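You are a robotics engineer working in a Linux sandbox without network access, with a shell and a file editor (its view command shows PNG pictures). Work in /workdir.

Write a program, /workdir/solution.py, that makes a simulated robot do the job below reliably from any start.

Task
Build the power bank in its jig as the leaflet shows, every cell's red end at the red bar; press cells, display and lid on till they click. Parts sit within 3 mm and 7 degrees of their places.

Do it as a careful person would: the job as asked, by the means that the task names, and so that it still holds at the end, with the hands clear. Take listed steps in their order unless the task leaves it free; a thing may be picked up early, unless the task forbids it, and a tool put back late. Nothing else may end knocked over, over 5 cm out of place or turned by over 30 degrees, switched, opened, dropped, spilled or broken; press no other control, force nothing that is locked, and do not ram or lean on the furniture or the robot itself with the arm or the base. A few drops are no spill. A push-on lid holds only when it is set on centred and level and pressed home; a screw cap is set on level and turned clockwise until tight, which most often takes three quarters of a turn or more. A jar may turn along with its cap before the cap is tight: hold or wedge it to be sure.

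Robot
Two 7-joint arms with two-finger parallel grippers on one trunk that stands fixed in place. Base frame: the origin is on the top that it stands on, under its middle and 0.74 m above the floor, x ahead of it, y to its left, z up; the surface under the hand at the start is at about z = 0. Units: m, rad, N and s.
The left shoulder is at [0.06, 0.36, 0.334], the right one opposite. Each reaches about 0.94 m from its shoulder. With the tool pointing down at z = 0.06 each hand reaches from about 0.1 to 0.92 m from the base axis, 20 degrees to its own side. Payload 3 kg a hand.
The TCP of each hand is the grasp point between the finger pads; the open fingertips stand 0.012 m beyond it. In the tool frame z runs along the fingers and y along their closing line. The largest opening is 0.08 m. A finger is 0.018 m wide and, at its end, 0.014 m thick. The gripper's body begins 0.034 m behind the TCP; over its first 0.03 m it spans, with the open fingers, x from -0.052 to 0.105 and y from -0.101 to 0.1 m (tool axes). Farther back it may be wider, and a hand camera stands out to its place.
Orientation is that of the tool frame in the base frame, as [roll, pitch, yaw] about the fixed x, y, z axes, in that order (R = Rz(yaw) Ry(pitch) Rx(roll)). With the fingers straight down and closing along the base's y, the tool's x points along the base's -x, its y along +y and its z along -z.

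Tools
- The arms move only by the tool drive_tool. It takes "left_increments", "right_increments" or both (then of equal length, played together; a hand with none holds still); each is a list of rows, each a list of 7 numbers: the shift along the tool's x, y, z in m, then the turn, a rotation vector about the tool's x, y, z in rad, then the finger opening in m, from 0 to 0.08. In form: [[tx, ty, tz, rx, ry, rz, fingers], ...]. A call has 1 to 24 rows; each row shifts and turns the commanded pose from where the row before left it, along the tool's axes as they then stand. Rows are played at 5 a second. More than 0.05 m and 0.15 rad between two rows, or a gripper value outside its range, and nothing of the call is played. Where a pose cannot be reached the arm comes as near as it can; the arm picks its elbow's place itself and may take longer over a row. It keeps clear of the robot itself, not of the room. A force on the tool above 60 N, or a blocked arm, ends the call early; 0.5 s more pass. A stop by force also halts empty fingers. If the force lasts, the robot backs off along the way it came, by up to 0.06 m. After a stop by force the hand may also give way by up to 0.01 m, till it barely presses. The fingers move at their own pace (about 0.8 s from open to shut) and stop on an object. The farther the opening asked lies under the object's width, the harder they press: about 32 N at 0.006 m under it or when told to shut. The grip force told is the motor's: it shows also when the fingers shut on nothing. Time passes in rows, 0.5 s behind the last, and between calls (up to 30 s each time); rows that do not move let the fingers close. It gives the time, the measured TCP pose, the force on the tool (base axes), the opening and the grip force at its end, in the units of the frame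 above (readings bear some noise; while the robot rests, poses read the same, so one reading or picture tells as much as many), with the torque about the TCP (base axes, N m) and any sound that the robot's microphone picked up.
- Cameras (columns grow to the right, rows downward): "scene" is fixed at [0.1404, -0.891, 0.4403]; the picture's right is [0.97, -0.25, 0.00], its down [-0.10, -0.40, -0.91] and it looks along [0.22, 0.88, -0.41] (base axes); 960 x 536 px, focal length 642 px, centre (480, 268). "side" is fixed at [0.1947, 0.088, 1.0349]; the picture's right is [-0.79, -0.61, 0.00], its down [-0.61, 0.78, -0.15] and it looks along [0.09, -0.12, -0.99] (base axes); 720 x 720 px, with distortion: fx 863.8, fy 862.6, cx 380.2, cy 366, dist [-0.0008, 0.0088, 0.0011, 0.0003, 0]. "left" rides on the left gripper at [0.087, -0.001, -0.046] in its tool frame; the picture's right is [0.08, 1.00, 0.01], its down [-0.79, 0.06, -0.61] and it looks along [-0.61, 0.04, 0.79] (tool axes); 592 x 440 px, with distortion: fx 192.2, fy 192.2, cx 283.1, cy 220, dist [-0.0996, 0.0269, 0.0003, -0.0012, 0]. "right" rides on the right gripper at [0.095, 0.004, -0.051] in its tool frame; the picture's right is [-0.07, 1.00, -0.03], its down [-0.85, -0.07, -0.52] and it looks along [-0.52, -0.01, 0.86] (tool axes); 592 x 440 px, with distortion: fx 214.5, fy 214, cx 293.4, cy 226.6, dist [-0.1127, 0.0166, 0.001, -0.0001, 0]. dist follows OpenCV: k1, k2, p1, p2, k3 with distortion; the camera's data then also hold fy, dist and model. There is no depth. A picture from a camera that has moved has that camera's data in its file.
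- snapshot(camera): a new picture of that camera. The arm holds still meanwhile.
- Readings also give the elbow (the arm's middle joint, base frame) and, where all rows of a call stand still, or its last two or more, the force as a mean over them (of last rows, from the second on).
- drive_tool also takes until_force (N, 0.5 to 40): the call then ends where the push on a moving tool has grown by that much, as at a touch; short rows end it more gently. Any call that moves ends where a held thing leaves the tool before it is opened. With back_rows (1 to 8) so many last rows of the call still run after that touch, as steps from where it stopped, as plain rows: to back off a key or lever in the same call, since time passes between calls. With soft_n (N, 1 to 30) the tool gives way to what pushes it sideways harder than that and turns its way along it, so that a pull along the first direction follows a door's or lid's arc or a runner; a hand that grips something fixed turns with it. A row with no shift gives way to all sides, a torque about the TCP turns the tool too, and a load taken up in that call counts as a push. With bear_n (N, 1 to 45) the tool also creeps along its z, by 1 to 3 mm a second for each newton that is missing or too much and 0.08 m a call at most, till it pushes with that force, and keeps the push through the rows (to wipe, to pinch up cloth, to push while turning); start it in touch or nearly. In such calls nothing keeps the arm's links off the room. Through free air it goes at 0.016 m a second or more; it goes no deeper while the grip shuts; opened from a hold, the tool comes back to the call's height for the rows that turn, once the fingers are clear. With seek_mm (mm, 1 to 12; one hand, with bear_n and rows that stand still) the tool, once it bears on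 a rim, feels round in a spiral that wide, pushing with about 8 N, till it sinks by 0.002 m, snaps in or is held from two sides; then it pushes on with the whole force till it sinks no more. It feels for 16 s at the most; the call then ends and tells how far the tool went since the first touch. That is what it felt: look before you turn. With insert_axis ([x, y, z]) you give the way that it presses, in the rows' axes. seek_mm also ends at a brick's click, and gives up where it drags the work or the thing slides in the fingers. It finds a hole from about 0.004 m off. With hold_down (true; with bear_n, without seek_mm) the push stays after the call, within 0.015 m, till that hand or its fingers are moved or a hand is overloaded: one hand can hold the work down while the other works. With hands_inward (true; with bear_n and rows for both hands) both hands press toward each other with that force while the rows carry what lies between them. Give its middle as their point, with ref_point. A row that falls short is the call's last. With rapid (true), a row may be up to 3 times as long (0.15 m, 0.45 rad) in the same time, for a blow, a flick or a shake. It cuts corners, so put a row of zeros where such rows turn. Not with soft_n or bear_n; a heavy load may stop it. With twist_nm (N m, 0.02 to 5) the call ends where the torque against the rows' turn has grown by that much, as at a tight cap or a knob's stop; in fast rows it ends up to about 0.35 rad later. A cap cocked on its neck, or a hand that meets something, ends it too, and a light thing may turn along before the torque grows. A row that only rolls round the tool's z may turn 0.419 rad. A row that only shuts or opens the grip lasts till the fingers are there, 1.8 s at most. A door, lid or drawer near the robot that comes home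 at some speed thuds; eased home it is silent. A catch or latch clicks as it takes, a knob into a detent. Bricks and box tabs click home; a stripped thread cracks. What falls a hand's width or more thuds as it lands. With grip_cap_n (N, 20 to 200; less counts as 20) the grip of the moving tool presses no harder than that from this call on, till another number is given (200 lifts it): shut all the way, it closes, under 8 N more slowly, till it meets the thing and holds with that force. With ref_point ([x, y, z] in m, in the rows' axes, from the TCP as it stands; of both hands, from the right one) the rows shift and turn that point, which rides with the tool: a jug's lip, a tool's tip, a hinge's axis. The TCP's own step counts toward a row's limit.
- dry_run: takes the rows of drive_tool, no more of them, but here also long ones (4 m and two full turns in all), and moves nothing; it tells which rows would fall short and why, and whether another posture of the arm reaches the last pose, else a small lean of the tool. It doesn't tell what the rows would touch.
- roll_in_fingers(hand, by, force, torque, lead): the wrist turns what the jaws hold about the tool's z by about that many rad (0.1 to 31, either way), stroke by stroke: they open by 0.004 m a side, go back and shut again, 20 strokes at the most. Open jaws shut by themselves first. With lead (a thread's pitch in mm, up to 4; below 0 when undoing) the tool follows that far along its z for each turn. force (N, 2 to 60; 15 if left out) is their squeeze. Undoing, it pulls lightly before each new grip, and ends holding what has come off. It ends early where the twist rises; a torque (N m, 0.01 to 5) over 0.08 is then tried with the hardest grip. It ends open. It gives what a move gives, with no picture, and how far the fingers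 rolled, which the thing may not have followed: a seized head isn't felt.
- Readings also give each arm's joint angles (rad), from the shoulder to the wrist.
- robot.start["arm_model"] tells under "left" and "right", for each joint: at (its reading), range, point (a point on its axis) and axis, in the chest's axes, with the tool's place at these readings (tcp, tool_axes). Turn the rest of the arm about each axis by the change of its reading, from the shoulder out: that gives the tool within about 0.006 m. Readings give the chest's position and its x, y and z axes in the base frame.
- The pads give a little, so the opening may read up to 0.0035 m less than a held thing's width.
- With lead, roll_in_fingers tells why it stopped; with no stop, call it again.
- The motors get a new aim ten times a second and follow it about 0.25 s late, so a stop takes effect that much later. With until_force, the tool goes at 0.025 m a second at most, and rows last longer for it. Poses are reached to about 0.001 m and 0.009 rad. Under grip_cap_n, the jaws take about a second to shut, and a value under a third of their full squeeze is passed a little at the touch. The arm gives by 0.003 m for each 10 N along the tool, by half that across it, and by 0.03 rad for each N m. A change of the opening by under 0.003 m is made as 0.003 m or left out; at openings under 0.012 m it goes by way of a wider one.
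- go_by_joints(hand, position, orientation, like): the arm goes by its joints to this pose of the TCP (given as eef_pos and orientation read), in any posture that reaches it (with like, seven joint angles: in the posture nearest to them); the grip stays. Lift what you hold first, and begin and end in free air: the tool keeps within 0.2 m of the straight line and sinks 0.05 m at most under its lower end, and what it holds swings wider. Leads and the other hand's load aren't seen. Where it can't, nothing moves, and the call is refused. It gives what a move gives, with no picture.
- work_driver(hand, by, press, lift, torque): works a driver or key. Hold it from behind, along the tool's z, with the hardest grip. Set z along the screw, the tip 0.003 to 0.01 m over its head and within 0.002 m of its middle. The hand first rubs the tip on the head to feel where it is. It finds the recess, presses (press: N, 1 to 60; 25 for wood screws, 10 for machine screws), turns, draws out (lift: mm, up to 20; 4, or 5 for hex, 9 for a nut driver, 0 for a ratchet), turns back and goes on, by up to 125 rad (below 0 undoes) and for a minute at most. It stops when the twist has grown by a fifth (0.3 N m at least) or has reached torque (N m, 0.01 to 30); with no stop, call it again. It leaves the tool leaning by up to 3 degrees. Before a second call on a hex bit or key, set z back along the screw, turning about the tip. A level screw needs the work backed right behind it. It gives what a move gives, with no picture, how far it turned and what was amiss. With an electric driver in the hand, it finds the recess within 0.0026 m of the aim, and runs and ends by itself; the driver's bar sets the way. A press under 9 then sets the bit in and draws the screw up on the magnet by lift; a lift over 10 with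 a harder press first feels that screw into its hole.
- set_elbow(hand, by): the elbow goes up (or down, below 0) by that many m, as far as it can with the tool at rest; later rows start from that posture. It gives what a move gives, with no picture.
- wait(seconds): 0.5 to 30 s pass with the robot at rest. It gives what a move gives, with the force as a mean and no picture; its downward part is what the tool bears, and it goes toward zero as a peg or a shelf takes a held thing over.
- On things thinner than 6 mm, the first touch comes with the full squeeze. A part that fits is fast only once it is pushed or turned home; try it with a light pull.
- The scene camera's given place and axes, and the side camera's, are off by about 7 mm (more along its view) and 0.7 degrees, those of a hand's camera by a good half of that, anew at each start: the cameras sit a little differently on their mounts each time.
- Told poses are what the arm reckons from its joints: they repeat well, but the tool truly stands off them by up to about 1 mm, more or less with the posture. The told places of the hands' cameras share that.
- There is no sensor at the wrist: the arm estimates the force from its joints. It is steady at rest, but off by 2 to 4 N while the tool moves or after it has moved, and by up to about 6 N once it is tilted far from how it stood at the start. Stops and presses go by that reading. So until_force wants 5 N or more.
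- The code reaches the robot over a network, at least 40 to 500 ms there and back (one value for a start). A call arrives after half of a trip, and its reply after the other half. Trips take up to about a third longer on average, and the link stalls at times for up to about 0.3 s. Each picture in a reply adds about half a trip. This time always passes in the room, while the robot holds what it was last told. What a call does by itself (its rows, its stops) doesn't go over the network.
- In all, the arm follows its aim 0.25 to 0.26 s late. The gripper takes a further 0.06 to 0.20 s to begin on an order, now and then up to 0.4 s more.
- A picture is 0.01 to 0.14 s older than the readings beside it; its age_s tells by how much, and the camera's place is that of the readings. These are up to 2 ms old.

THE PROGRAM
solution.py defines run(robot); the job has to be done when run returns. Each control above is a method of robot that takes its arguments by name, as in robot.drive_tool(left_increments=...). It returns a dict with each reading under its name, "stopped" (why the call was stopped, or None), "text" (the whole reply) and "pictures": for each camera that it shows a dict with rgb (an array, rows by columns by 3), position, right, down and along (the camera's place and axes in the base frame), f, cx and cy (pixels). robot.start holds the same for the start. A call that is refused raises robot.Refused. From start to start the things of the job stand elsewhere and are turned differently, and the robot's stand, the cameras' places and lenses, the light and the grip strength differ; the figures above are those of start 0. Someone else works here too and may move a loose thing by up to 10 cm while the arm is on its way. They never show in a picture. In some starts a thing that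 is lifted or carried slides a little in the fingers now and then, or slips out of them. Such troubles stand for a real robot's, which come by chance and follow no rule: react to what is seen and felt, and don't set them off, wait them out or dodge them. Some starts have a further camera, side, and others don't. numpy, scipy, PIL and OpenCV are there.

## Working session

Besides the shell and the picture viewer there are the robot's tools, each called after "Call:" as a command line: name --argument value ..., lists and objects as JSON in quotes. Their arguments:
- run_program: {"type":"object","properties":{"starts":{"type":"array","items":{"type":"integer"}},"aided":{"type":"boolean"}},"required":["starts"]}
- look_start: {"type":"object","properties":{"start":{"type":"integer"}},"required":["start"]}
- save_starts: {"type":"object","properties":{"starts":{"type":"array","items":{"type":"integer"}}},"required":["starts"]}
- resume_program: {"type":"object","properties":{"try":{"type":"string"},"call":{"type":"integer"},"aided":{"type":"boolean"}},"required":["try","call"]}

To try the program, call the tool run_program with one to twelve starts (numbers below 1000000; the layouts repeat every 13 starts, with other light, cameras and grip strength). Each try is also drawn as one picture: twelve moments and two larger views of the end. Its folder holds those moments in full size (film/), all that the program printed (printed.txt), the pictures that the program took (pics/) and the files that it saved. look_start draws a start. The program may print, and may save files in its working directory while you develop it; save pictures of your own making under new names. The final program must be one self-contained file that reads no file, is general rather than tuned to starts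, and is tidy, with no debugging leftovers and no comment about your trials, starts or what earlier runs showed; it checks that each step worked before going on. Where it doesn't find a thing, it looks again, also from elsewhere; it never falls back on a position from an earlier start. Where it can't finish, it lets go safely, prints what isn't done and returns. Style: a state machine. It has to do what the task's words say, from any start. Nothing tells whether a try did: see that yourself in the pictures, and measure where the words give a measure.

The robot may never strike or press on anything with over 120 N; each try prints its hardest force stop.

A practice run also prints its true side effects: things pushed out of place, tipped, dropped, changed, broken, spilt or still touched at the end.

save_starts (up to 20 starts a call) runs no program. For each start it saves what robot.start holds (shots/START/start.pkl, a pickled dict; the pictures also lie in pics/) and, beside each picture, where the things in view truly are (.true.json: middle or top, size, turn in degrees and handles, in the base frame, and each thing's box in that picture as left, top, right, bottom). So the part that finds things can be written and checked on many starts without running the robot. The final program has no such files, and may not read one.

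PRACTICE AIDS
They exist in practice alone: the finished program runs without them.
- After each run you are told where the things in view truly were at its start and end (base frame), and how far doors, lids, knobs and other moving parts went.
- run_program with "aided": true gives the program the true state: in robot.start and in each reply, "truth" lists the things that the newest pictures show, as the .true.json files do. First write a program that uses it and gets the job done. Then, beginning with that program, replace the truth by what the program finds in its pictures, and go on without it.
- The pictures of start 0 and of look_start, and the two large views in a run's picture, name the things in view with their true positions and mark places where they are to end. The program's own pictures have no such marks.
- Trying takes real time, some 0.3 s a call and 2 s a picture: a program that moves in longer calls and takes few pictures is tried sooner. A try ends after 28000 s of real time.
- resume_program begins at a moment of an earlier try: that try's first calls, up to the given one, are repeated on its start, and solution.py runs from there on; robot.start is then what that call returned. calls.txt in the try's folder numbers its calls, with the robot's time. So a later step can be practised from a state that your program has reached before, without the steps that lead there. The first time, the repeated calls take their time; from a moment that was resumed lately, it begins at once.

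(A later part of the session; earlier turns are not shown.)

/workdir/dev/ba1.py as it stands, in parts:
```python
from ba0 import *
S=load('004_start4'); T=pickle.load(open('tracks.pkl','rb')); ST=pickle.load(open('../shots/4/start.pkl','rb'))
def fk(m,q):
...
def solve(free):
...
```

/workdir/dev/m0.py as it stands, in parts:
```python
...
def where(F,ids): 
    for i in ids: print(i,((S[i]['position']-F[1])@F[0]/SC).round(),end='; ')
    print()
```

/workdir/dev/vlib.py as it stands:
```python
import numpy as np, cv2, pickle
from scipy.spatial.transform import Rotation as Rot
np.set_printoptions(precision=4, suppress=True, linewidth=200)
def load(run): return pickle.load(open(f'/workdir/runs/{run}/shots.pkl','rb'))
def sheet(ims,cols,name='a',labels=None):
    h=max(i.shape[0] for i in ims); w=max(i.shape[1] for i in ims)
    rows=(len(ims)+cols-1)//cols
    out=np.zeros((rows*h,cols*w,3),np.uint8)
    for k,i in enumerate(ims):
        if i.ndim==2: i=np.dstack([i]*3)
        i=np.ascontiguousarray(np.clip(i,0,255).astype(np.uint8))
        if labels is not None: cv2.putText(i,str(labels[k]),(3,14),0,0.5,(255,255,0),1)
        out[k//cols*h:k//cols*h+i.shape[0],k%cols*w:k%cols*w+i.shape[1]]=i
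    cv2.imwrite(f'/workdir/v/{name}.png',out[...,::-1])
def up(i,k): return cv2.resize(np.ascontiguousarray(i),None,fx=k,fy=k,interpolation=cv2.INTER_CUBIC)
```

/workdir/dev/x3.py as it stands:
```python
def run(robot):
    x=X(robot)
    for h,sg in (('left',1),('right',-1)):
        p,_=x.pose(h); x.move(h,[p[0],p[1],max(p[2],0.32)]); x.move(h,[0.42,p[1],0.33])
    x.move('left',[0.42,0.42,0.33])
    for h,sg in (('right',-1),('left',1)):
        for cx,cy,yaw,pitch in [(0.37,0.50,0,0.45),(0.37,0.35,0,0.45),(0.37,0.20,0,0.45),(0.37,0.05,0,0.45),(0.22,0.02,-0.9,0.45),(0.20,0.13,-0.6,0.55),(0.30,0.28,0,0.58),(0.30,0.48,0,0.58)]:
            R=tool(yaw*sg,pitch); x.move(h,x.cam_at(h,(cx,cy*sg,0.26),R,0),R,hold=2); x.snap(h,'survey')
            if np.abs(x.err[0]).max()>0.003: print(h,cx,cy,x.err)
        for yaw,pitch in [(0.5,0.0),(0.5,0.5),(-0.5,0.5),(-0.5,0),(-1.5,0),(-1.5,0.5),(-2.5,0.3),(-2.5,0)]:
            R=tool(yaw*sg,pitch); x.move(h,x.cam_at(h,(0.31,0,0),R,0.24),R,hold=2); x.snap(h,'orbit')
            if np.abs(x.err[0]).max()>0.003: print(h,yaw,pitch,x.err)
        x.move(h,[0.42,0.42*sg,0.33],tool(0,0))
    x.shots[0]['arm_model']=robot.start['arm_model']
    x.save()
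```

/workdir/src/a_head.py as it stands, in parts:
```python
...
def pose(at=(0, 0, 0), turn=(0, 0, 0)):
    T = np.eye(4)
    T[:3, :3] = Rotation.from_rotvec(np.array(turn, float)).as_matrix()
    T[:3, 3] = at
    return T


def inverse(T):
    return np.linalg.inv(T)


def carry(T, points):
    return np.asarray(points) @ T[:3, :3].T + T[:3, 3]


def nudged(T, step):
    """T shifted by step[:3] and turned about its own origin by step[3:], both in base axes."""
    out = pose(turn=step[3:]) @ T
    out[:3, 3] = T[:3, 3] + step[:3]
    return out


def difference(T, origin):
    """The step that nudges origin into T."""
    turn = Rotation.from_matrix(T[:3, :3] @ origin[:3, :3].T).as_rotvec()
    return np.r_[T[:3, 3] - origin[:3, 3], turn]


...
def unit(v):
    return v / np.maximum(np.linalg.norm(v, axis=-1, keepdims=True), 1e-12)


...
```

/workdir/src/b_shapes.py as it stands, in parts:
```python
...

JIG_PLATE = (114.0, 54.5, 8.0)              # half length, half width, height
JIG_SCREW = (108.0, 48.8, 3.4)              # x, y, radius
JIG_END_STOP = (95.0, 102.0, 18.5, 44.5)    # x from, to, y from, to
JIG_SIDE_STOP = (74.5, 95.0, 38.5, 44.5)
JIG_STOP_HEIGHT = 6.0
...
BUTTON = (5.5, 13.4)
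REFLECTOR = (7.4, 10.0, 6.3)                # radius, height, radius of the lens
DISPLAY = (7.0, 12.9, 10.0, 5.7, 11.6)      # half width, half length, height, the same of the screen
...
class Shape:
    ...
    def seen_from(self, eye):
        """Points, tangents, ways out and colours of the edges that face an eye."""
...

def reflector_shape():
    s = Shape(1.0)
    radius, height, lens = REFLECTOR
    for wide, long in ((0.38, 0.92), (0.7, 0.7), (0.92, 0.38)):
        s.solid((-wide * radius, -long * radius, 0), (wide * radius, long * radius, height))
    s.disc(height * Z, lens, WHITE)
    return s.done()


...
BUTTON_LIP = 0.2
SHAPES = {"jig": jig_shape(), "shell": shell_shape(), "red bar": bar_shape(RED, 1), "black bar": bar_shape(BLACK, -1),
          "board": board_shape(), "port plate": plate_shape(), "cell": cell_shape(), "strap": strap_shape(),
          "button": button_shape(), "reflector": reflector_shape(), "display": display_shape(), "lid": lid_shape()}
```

View /workdir/v/a.png

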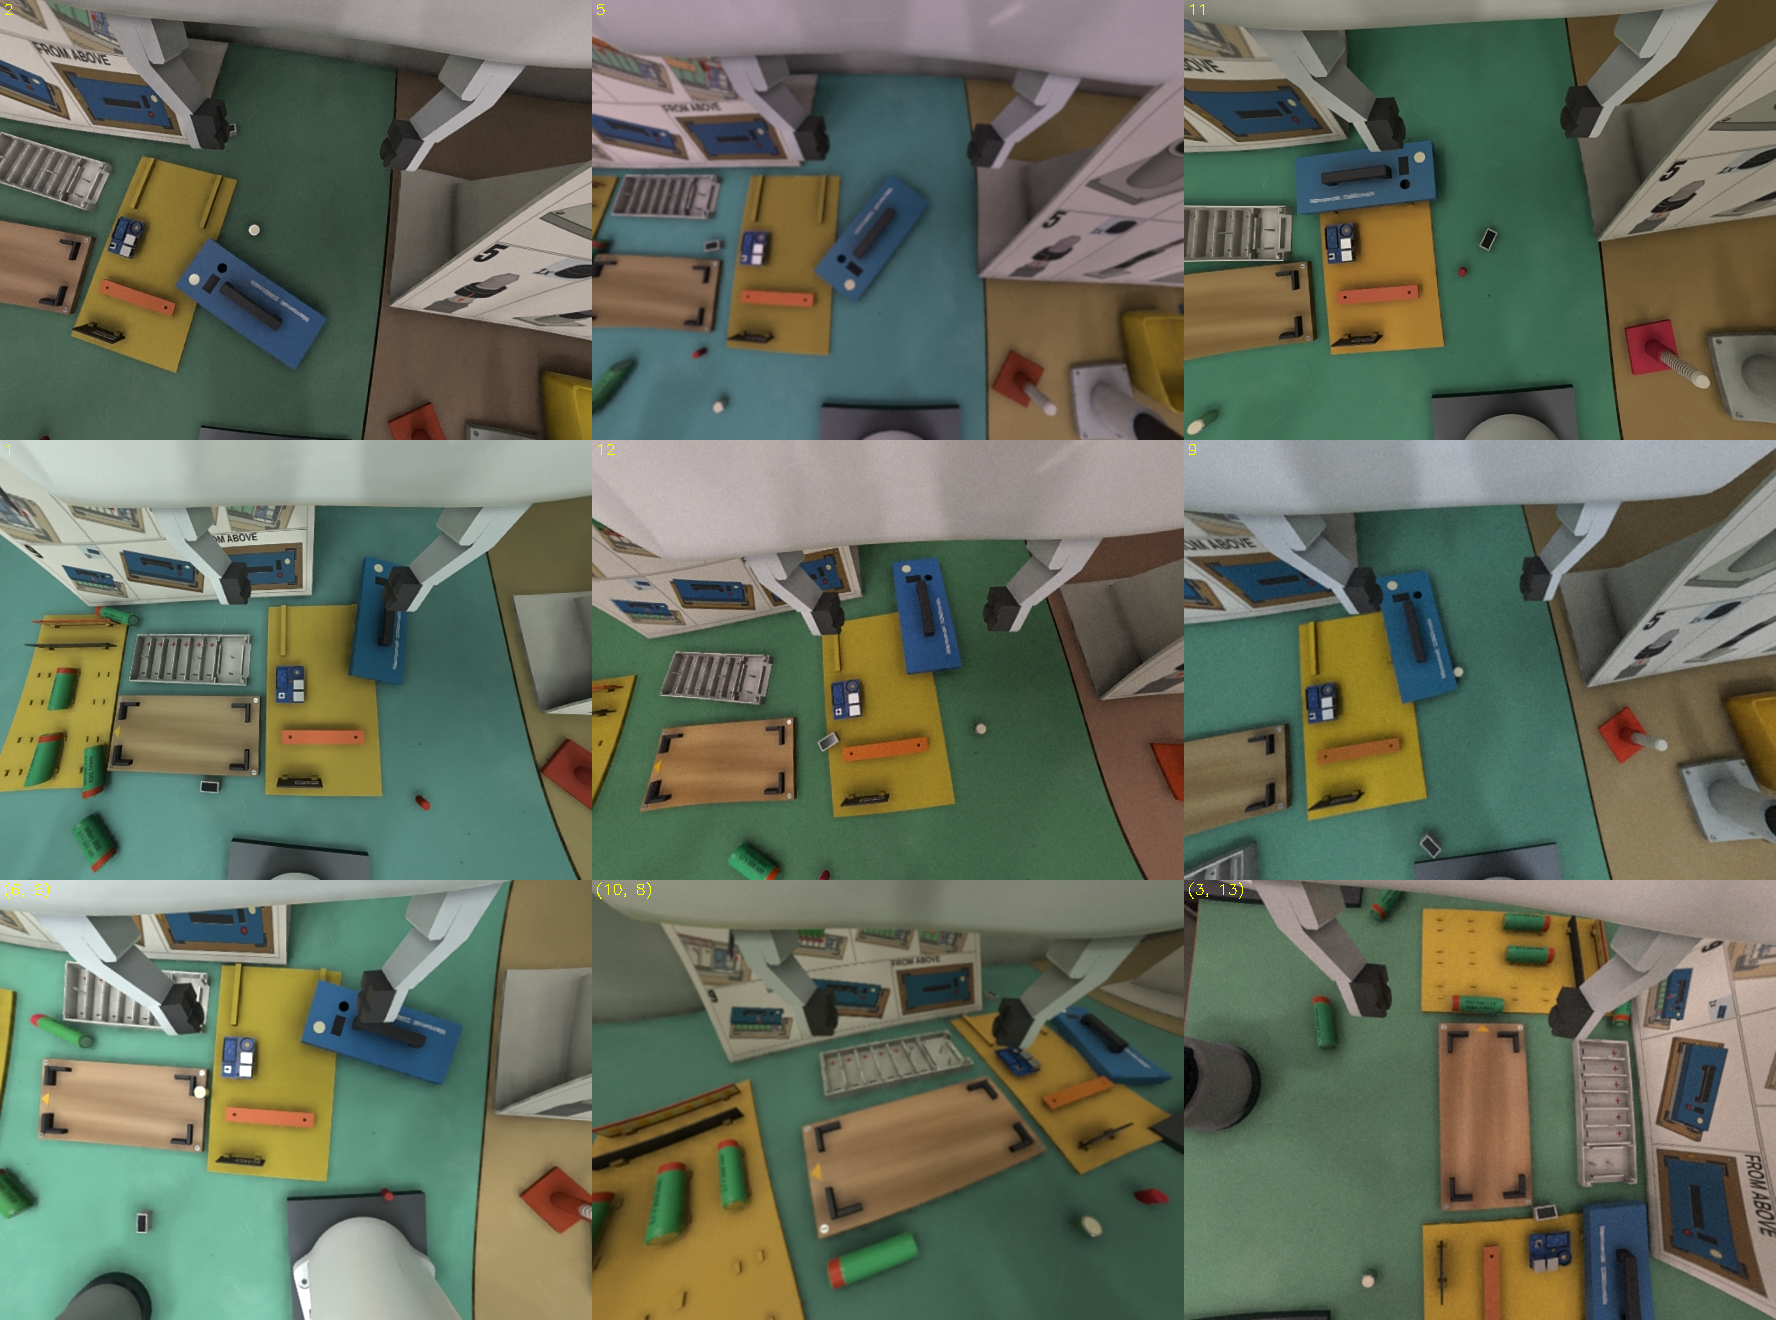

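```bash
cd /workdir
cat > src/c_vision.py <<'E'


# ----------------------------------------------------------------------- cameras and edge fitting

MOUNT_DOUBT = np.r_[6.0, 6.0, 9.0, 0.015, 0.015, 0.015, np.full(7, 0.0007)]  # shift, turn, joint zeros
READING_DOUBT = np.r_[np.full(3, 0.06), np.full(3, 0.0002)]
EDGE_DOUBT = 0.6    # px
FAINT = 0.07        # weakest contrast that counts as an edge


def finger_boxes(gap):
    """Boxes that fill the two fingers, in tool axes."""
    pieces = ((9, 0, 15.2, -6.5, 12), (9, 6, 20, -14, -6.5), (9, 11, 26, -24, -14), (11, 11, 26.5, -36, -24))
    return np.array([np.sort([(-x, side * (gap / 2 + near), top), (x, side * (gap / 2 + far), end)], axis=0)
                     for x, near, far, top, end in pieces for side in (1, -1)])


PALM_BOX = np.array([[(-30.0, -104, -110), (30, 104, -32)]])


def crossed(points, eye, boxes):
    """Which of the lines of sight from the points to the eye pass through one of the boxes."""
    way = eye - points
    way = np.where(np.abs(way) < 1e-6, 1e-6, way)[:, None]
    a, b = (boxes[:, 0] - points[:, None]) / way, (boxes[:, 1] - points[:, None]) / way
    enters, leaves = np.minimum(a, b).max(-1), np.maximum(a, b).min(-1)
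    return ((enters < leaves) & (leaves > 0) & (enters < 1)).any(1)


class Rig:
    """An arm's joints and hand camera, with the measured errors of the camera's mount and the joints' zeros."""

    def __init__(self, model, chest):
        self.model, self.chest = model, chest
        self.error = np.zeros(13)
        self.balance = np.ones(3, np.float32)

    def joint_lines(self, joints):
        T, axes, points = self.chest, [], []
        for axis, point, turn in zip(self.model["axis"], self.model["point"], np.subtract(joints, self.model["at"])):
            axis, point = unit(np.array(axis)), 1000 * np.array(point)
            axes.append(T[:3, :3] @ axis)
            points.append(carry(T, point))
            T = T @ pose(point, axis * turn) @ pose(-point)
        return np.array(axes), np.array(points)

    def joint_effect(self, joints, at):
        """How a pose at this place shifts and turns with each joint."""
        axes, points = self.joint_lines(joints)
        return np.c_[np.cross(axes, at - points), axes].T

    def true_pose(self, told, joints):
        return nudged(told, self.joint_effect(joints, told[:3, 3]) @ self.error[6:])


class View:
    """A picture from a hand camera."""

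    def __init__(self, picture, rig, tool, joints, gap):
        self.rig, self.told_tool, self.joints, self.gap = rig, tool, joints, gap
        self.raw = picture["rgb"]
        self.focus = np.array([picture["f"], picture.get("fy", picture["f"])])
        self.centre = np.array([picture["cx"], picture["cy"]]) - 0.5
        self.lens = np.array(picture.get("dist", np.zeros(5)), float)
        self.size = np.array(self.raw.shape[1::-1])
        axes = Rotation.from_matrix(np.c_[picture["right"], picture["down"], picture["along"]])
        self.told = pose(1000 * np.array(picture["position"]), axes.as_rotvec())
        self.effect = np.c_[np.kron(np.eye(2), self.told[:3, :3]), rig.joint_effect(joints, self.told[:3, 3])]
        self.develop()
        self.correct()

    def develop(self):
        self.rgb = cv2.GaussianBlur(self.raw * self.rig.balance, (0, 0), 0.6)

    def correct(self):
        self.pose = nudged(self.told, self.effect @ self.rig.error)
        self.eye = self.pose[:3, 3]
        self.tool = self.rig.true_pose(self.told_tool, self.joints)

    def project(self, points):
        """Pixels of the points, and which of them lie in the picture."""
        local = (points - self.eye) @ self.pose[:3, :3]
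        x, y = np.clip(np.moveaxis(local[..., :2] / np.maximum(local[..., 2:], 1), -1, 0), -4, 4)
        k1, k2, p1, p2, k3 = self.lens
        r = x * x + y * y
        bulge = 1 + r * (k1 + r * (k2 + r * k3))
        pixels = np.stack([x * bulge + 2 * p1 * x * y + p2 * (r + 2 * x * x),
                           y * bulge + 2 * p2 * x * y + p1 * (r + 2 * y * y)], -1) * self.focus + self.centre
        unfolded = (r < 4) & (1 + r * (3 * k1 + r * (5 * k2 + r * 7 * k3)) > 0.3)
        return pixels, (local[..., 2] > 20) & unfolded & ((pixels > 4) & (pixels < self.size - 5)).all(-1)

    def rays(self, pixels):
        """Lines of sight through the pixels, in the camera's axes."""
        matrix = np.array([[self.focus[0], 0, self.centre[0]], [0, self.focus[1], self.centre[1]], [0, 0, 1]])
        flat = cv2.undistortPointsIter(np.array(pixels, float).reshape(-1, 1, 2), matrix, self.lens,
                                       None, None, (3, 40, 1e-6)).reshape(-1, 2)
        return unit(np.c_[flat, np.ones(len(flat))])

    def colours(self, pixels):
        return cv2.remap(self.rgb, pixels.astype(np.float32), None, cv2.INTER_CUBIC, borderMode=cv2.BORDER_REPLICATE)

    def behind_gripper(self, points, margin=1.5):
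        to_tool = inverse(self.tool)
        boxes = np.r_[finger_boxes(self.gap), PALM_BOX] + margin * np.array([[-1], [1]])
        return crossed(carry(to_tool, points), carry(to_tool, self.eye), boxes)


class Thing:
    def __init__(self, kind, at, scale):
        self.kind, self.pose, self.scale = kind, at, scale
        self.shape = SHAPES[kind]

    def place(self, points):
        return carry(self.pose, self.scale * np.asarray(points, float))

    def local(self, points):
        return carry(inverse(self.pose), points) / self.scale

    @property
    def middle(self):
        return self.place((self.shape.low + self.shape.high) / 2)

    @property
    def radius(self):
        return self.scale * np.linalg.norm(self.shape.high - self.shape.low) / 2

    def hides(self, points, eye, margin):
        return crossed(self.local(points), self.local(eye), self.shape.solids + margin * np.array([[-1], [1]]))


def tints(rgb):
    """How white, black, red, blue, green and yellow the colours are."""
    r, g, b = np.moveaxis(rgb, -1, 0)
    return np.stack([rgb.min(-1), -rgb.max(-1), r - 1.25 * g, 1.5 * (b - g), 2 * g - 1.3 * r - 1.7 * b, r - b])


class Edges:
    """A thing's edge points as a picture shows them, each looked for within reach px of where it should be."""

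    def __init__(self, thing, view, reach, others=()):
        self.thing, self.view = thing, view
        point, tangent, out, colour = thing.shape.seen_from(thing.local(view.eye))
        placed = thing.place(point)
        pixel, shows = view.project(placed)
        along = view.project(thing.place(point + 0.1 * tangent))[0] - pixel
        outward = view.project(thing.place(point + 0.1 * out))[0] - pixel
        if shows.any():
            shows &= ~view.behind_gripper(placed) & ~thing.hides(placed, view.eye, -0.35)
            for other in others:
                if other is not thing and np.linalg.norm(other.middle - thing.middle) < other.radius + thing.radius + 60:
                    shows &= ~other.hides(placed, view.eye, 0.3)
        self.point, self.colour, self.count = point[shows], colour[shows], int(shows.sum())
        self.contrast, self.plane = np.zeros(0), np.zeros((0, 3))
        if self.count:
            along = unit(along[shows])
            across = along[:, ::-1] * (1, -1)
            across *= np.where(dot(across, outward[shows]) < 0, -1, 1)[:, None]
            self.pixel = pixel[shows] + self.search(pixel[shows], along, across, reach)[:, None] * across
            ray = view.rays(self.pixel)
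            plane = np.cross(ray, view.rays(self.pixel + along))
            self.plane = plane / (dot(plane, view.rays(self.pixel + across)) + 1e-12)[:, None]

    def search(self, pixel, along, across, reach):
        """Offsets of the edges: the face's colour picks each one, and the step in colour there pins it down."""
        offsets = np.arange(-round(2 * reach) - 6, round(2 * reach) + 7) / 2
        line = pixel[:, None] + offsets[:, None] * across[:, None]
        rgb = sum(self.view.colours(line + aside * along[:, None]) for aside in (-0.7, 0, 0.7)) / 3
        each = np.arange(self.count)
        tint = tints(rgb)[self.colour, each]
        drop = (tint[:, :-6] + tint[:, 1:-5] - tint[:, 5:-1] - tint[:, 6:])[:, 3:-3] / 2
        best = np.argmax(drop * np.exp(-0.5 * (offsets[6:-6] / reach) ** 2), 1) + 6
        inside, outside = rgb[each, best - 3], rgb[each, best + 3]
        self.contrast = drop[each, best - 6] / (np.maximum(inside, outside).max(-1) + 25)
        change = inside - outside
        change = change + 2 * change.mean(-1, keepdims=True)
        slope = np.pad(dot(rgb[:, :-2] - rgb[:, 2:], change[:, None]), ((0, 0), (1, 1)))
        best = best + np.argmax(slope[each[:, None], best[:, None] + np.arange(-2, 3)], 1) - 2
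        before, peak, after = (slope[each, best + k] for k in (-1, 0, 1))
        self.contrast[(before > peak) | (after > peak)] = 0
        return offsets[best] + np.clip(0.25 * (after - before) / np.maximum(2 * peak - before - after, 1e-6), -0.5, 0.5)

    def errors(self):
        """For each point: how many px it lies off its edge, how that grows with its place, and the place."""
        placed = self.thing.place(self.point)
        sight = placed - self.view.eye
        distance = np.linalg.norm(sight, axis=1, keepdims=True)
        gradient = self.plane @ self.view.pose[:3, :3].T / distance
        return dot(gradient, sight), gradient, placed

    def weights(self, error, tolerance):
        trust = np.clip((self.contrast - FAINT / 2) / (3 * FAINT), 0, 1)
        return trust / (1 + (error / tolerance) ** 2) ** 2 / EDGE_DOUBT ** 2

    def agree(self, tolerance=0.8):
        return (np.abs(self.errors()[0]) < tolerance) & (self.contrast > FAINT)


def sensitivity(gradient, placed, pivot):
    return np.c_[gradient, np.cross(placed - pivot, gradient)]


def stiffness(shift, turn, axes=np.eye(3)):
    """How firmly a pose is believed, from the doubt in its shifts along and turns about the given axes."""
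    frame = np.kron(np.eye(2), axes)
    return frame @ np.diag(1 / np.r_[shift, turn] ** 2.0) @ frame.T


def agreement(thing, views, others=()):
    """The share of the thing's visible edge points that the pictures bear out, and how many there are."""
    found = np.concatenate([Edges(thing, view, 2, others).agree() for view in views])
    return found.sum() / (len(found) + 2), len(found)


def fit(thing, views, belief, expected=None, others=(), reaches=(5, 3, 1.5, 1.5)):
    """Moves the thing till its edges lie on the pictures'. Returns how firmly they hold it there."""
    expected = thing.pose if expected is None else expected
    for reach in reaches:
        found = [Edges(thing, view, reach, others) for view in views]
        for tolerance in (reach, 0.6 * reach, 0.4 * reach):
            firmness, pull = belief.copy(), belief @ difference(thing.pose, expected)
            for edges in found:
                error, gradient, placed = edges.errors()
                rows = sensitivity(gradient, placed, thing.pose[:3, 3])
                weighted = rows.T * edges.weights(error, tolerance) / max(1, reach / 1.5) ** 2
                firmness += weighted @ rows
                pull += weighted @ error
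            thing.pose = nudged(thing.pose, -np.linalg.solve(firmness, pull))
    return firmness


def calibrate_by_edges(things, views, rigs, reaches=(3, 2, 1.5, 1.5)):
    """Refines the rigs' errors, the things' poses and their common scale together."""
    first = 13 * len(rigs) + 1
    size = first + 6 * len(things)
    doubt = np.r_[np.tile(MOUNT_DOUBT, len(rigs)), 0.02, np.tile([3, 3, 3, 0.03, 0.03, 0.03], len(things))]
    for reach in reaches:
        firmness, pull = np.diag(1 / doubt ** 2), np.zeros(size)
        pull[:first - 1] = np.concatenate([rig.error / MOUNT_DOUBT ** 2 for rig in rigs])
        for view in views:
            joint = np.diag(np.r_[np.zeros(size), 1 / READING_DOUBT ** 2, 0])
            for index, thing in enumerate(things):
                edges = Edges(thing, view, reach, things)
                error, gradient, placed = edges.errors()
                camera = -sensitivity(gradient, placed, view.eye)
                rows = np.c_[camera @ view.effect, dot(gradient, placed - thing.pose[:3, 3]) / thing.scale,
                             sensitivity(gradient, placed, thing.pose[:3, 3]), camera, error]
                slots = np.r_[13 * rigs.index(view.rig) + np.arange(13), first - 1,
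                              first + 6 * index + np.arange(6), size + np.arange(7)]
                joint[np.ix_(slots, slots)] += rows.T * edges.weights(error, 0.4 * reach) @ rows
            own = slice(size, size + 6)
            joint -= joint[:, own] @ np.linalg.solve(joint[own, own], joint[own])
            firmness += joint[:size, :size]
            pull += joint[:size, -1]
        step = -np.linalg.solve(firmness, pull)
        for index, rig in enumerate(rigs):
            rig.error = rig.error + step[13 * index:13 * index + 13]
        for thing, own_step in zip(things, step[first:].reshape(-1, 6)):
            thing.pose, thing.scale = nudged(thing.pose, own_step), thing.scale + step[first - 1]
        for view in views:
            view.correct()
E
cat > dev/lab.py <<'E'
import glob, pickle, sys, time, os
from vlib import sheet, up, load
for _f in sorted(glob.glob('/workdir/src/*.py')): exec(compile(open(_f).read(),_f,'exec'))
np.set_printoptions(precision=2, suppress=True, linewidth=200)
def mkviews(S,model):
    rigs={h:Rig(model[h],pose((0,0,334))) for h in ('left','right')}
    V=[]
    for s in S:
        v=View(s,rigs[s['hand']],pose(1000*np.array(s['p']),Rotation.from_euler('xyz',s['rpy']).as_rotvec()),s['q'],1000*s['gap']); v.tag=s['tag']; v.truth=s.get('truth'); V.append(v)
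    return V,rigs
def overlay(t,v,others=(),n=400,reach=2,pad=8):
    e=Edges(t,v,reach,others)
    if not e.count: return np.zeros((n,n,3),np.uint8)
    uv=v.project(t.place(e.point))[0]; c=(uv.min(0)+uv.max(0))/2; r=np.ptp(uv,axis=0).max()/2+pad; k=n/(2*r)
    im=cv2.warpAffine(v.raw,np.array([[k,0,n/2-k*c[0]],[0,k,n/2-k*c[1]]]),(n,n),flags=cv2.INTER_CUBIC)
    im=np.clip(im*(230/max(np.percentile(im,99.5),1)),0,255).astype(np.uint8)
    for p,ok in zip(uv,e.agree()): cv2.circle(im,tuple(np.round(16*((p-c)*k+n/2)).astype(int)),20,(0,255,255) if ok else (255,0,255),-1,cv2.LINE_AA,4)
    return im
def show(T): return np.r_[T[:3,3],Rotation.from_matrix(T[:3,:3]).as_euler('xyz',degrees=True)]
def flat(x,y,z,yaw): return pose((x,y,z),(0,0,np.radians(yaw)))
E
cat > dev/dims.py <<'E'
exec(open('lab.py').read())
import re
S=load('004_start4')+load('003_start4')[10:]; S=[s for i,s in enumerate(S) if i not in (39,40,41)]
V,rigs=mkviews(S,pickle.load(open('../shots/4/start.pkl','rb'))['arm_model'])
for h,g in (('right',[4.94,-1.3,3.43,1.28,0.15,9.59,0.07,0.12,-0.23,-0.07,0.06,0.,0.36]),('left',[-4.04,1.76,9.92,-1.4,-1.18,1.23,-0.79,-1.18,-0.2,0.,0.65,0.89,-0.41])):
    g=np.array(g); rigs[h].error=np.r_[g[3:6],g[:3]/1000,g[6:]/1000]
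rigs['right'].balance=np.float32([0.92,1,1.04])
for v in V: v.correct(); v.develop()
TH=[Thing(k,flat(*p),1.06) for k,p in [('jig',(303,10.6,-1.5,-91)),('shell',(461,-2,-9.8,-88)),('red bar',(491,217,-5.7,-91)),('black bar',(449,218,-5.7,-91)),('board',(375,-154,1.5,-91)),('port plate',(238,-165,-5.7,-1)),('strap',(298,-200,1.7,-91)),('reflector',(218,-211,-5.7,0)),('button',(230,73,-9.8,0)),('cell',(427,360,0,-126)),('cell',(375,220,4,-91)),('cell',(374,165,4,-91)),('display',(144,-160,-9.8,96)),('lid',(388,-332,-8,13))]]
for t in TH: fit(t,V,stiffness([3]*3,[.03]*3),others=TH,reaches=(3,2,1.5))
src=open('../src/b_shapes.py').read()
names=[n for n in re.findall(r'^([A-Z_]+) = ',src,re.M) if n!='SHAPES']
mk=src[src.index('SHAPES = ')+9:]
G=globals()
FIX={('SHELL',0),('SHELL',2),('SHELL',3),('JIG_PLATE',0),('JIG_PLATE',2),('BAR',2),('BOARD',2),('STRAP',2),('REFLECTOR',1),('DISPLAY',2),('JIG_END_STOP',2),('JIG_END_STOP',3),('JIG_SIDE_STOP',0),('JIG_SIDE_STOP',1),('CELL',1),('BUTTON',1)}
keys=[(n,i) for n in names for i in range(np.size(G[n])) if (n,i) not in FIX]
def bump(k,d):
    v=G[k[0]]; G[k[0]]=tuple(x+d*(i==k[1]) for i,x in enumerate(v)) if isinstance(v,tuple) else v+d
for it,reach in enumerate((3,2,1.5,1.5)):
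    for k in keys: bump(k,1e-3*np.random.rand())
    SHAPES=eval(mk)
    for t in TH: t.shape=SHAPES[t.kind]
    if it: calibrate_by_edges(TH,V,list(rigs.values()),(reach,))
    alt={}
    for k in keys:
        bump(k,1e-7); A=eval(mk); bump(k,-1e-7)
        for kind in A:
            if not(np.array_equal(A[kind].edges.round(10),SHAPES[kind].edges.round(10)) and np.array_equal(A[kind].flanks.round(10),SHAPES[kind].flanks.round(10))): alt.setdefault(kind,[]).append((keys.index(k),A[kind]))
    n=len(keys)+6*len(TH); H=np.diag(np.r_[np.full(len(keys),1.0),np.tile([.1,.1,.1,1e3,1e3,1e3],len(TH))]); b=np.zeros(n)
    for j,t in enumerate(TH):
        for v in V:
            if np.linalg.norm(v.eye-t.middle)>(200 if t.kind in('jig','lid','display','reflector') else 165): continue
            e=Edges(t,v,reach,TH)
            if not e.count: continue
            err,g,P=e.errors(); eye=t.local(v.eye); p0=t.shape.seen_from(eye)[0]
            idx=np.abs(e.point[:,None]-p0).sum(-1).argmin(1)
            J=np.zeros((e.count,n)); J[:,len(keys)+6*j:][:,:6]=sensitivity(g,P,t.pose[:3,3])
            for ki,sh in alt[t.kind]: J[:,ki]=dot(g,t.place(sh.seen_from(eye)[0][idx])-P)/1e-7
            W=J.T*e.weights(err,0.4*reach); H+=W@J; b+=W@err
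    d=-np.linalg.solve(H,b); sd=np.sqrt(np.diag(np.linalg.inv(H)))
    for k,x in zip(keys,d): bump(k,x)
    for t,x in zip(TH,d[len(keys):].reshape(-1,6)): t.pose=nudged(t.pose,x)
SHAPES=eval(mk)
for nme in names: print(nme,[f'{x:.2f}'+('' if (nme,i) in keys and sd[keys.index((nme,i))]<0.15 else '?') for i,x in enumerate(np.atleast_1d(G[nme]))].__str__().replace("'",''),end='; ')
print('\nscale',TH[0].scale,{h:r.error*np.r_[1,1,1,[1000]*10] for h,r in rigs.items()})
ims=[]
for t in TH:
    t.shape=SHAPES[t.kind]; near=sorted(V,key=lambda v:-Edges(t,v,2,TH).count/np.linalg.norm(v.eye-t.middle))[:6]
    err=np.concatenate([Edges(t,v,2,TH).errors()[0] for v in near])
    print(t.kind,show(t.pose),round(agreement(t,near,TH)[0],2),np.median(abs(err)).round(2)); ims.append(overlay(t,near[0],TH,360))
sheet(ims,5)
E
cd dev; time python3 dims.py
```

```text
JIG_PLATE [114.00?, 54.37, 8.00?]; JIG_SCREW [107.74, 48.81, 3.25]; JIG_END_STOP [94.24, 100.22, 18.50?, 44.50?]; JIG_SIDE_STOP [74.50?, 95.00?, 38.51, 44.40]; JIG_STOP_HEIGHT [6.63]; SHELL [93.40?, 37.83, 12.00?, 1.80?, 1.99]; SHELL_SIGN [23.84, 3.99, 0.98]; LEDGE [48.70?, 83.50?, 1.00?, 21.80?, 8.50?]; PITCH [22.11]; BAYS_X [-24.04]; RIB [1.50?, 32.30?, 13.00?]; BAR [66.89, 1.08, 17.00?]; BOARD [19.82, 25.82, 1.60?]; SOCKET [5.42, 19.31, -16.98, -1.09, 6.46, 8.18]; LAMP_AT [10.38, 16.40]; DISPLAY_AT [-11.20?, 8.00?]; SWITCH_AT [-10.99, -15.97]; SWITCH [3.95, 4.61, 10.00?]; BOARD_HOLE [1.29, 3.95, -21.50, 1.92]; DIODE [2.58, 1.75]; RING [8.60?, 7.70?, 4.60?]; FRAME [8.50?, 14.50?, 1.00?, 4.10?]; PLATE [1.09, 29.11, 19.98]; CELL [9.12, 32.40?, 22.50]; STRAP [55.40, 8.77, 2.40?]; STRAP_HOLE [44.13, 2.03]; BUTTON [5.34, 13.40?]; REFLECTOR [7.40?, 10.00?, 6.49]; DISPLAY [6.92, 12.87, 10.00?, 5.68, 11.45]; LID [93.41, 37.83, 13.29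]; HANDLE [-45.08, 42.48?, 6.74, 21.00?, 28.38]; LID_WINDOW [55.56, 7.82, 6.39, 11.86]; LID_LENS [77.00, 16.29, 7.10]; LID_HOLE [55.40?, -15.99, 6.32]; CELL_LIP [1.50]; BUTTON_LIP [0.22]; 
scale 1.0586505645169584 {'left': array([-1.29, -1.1 ,  1.05, -4.04,  1.27, 10.1 , -0.41, -0.55, -0.94, -0.05,  0.64,  1.05, -0.05]), 'right': array([ 1.22,  0.05,  9.66,  4.38, -0.97,  4.08,  0.36,  0.09, -0.05, -0.11, -0.11,  0.05,  0.06])}
jig [302.9   10.26  -1.47  -0.01  -0.05 -91.  ] 0.89 0.17
shell [461.34  -1.67  -9.85   0.28  -0.04 -87.78] 0.96 0.16
red bar [490.82 217.03  -6.15  -0.34   0.02 -90.95] 0.86 0.23
black bar [449.28 217.76  -6.3    1.45  -0.   -91.  ] 0.86 0.29
board [ 374.91 -153.74    1.69   -0.17   -0.24  -90.98] 0.88 0.27
port plate [ 237.64 -165.09   -5.5    -0.1     0.22   -0.98] 0.73 0.34
strap [ 298.17 -199.72    1.51    0.3     0.02  -91.02] 0.88 0.32
reflector [ 217.23 -211.56   -5.8    -4.73    5.19    0.07] 0.38 1.04
button [230.37  72.67 -10.52  -1.46  -0.31  12.37] 0.84 0.38
cell [ 427.94  359.31   -0.77    0.3    -0.6  -126.56] 0.83 0.33
cell [375.54 219.63   3.55   0.14  -0.06 -90.97] 0.9 0.34
cell [374.56 164.83   3.66   0.14  -0.45 -90.98] 0.95 0.3
display [ 144.31 -160.02   -9.88   -0.21    0.18   96.21] 0.93 0.23
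lid [ 387.81 -331.71   -7.59    2.43   -0.53   13.4 ] 0.96 0.13
real	0m34.961s
user	0m39.733s
sys	0m0.356s
```

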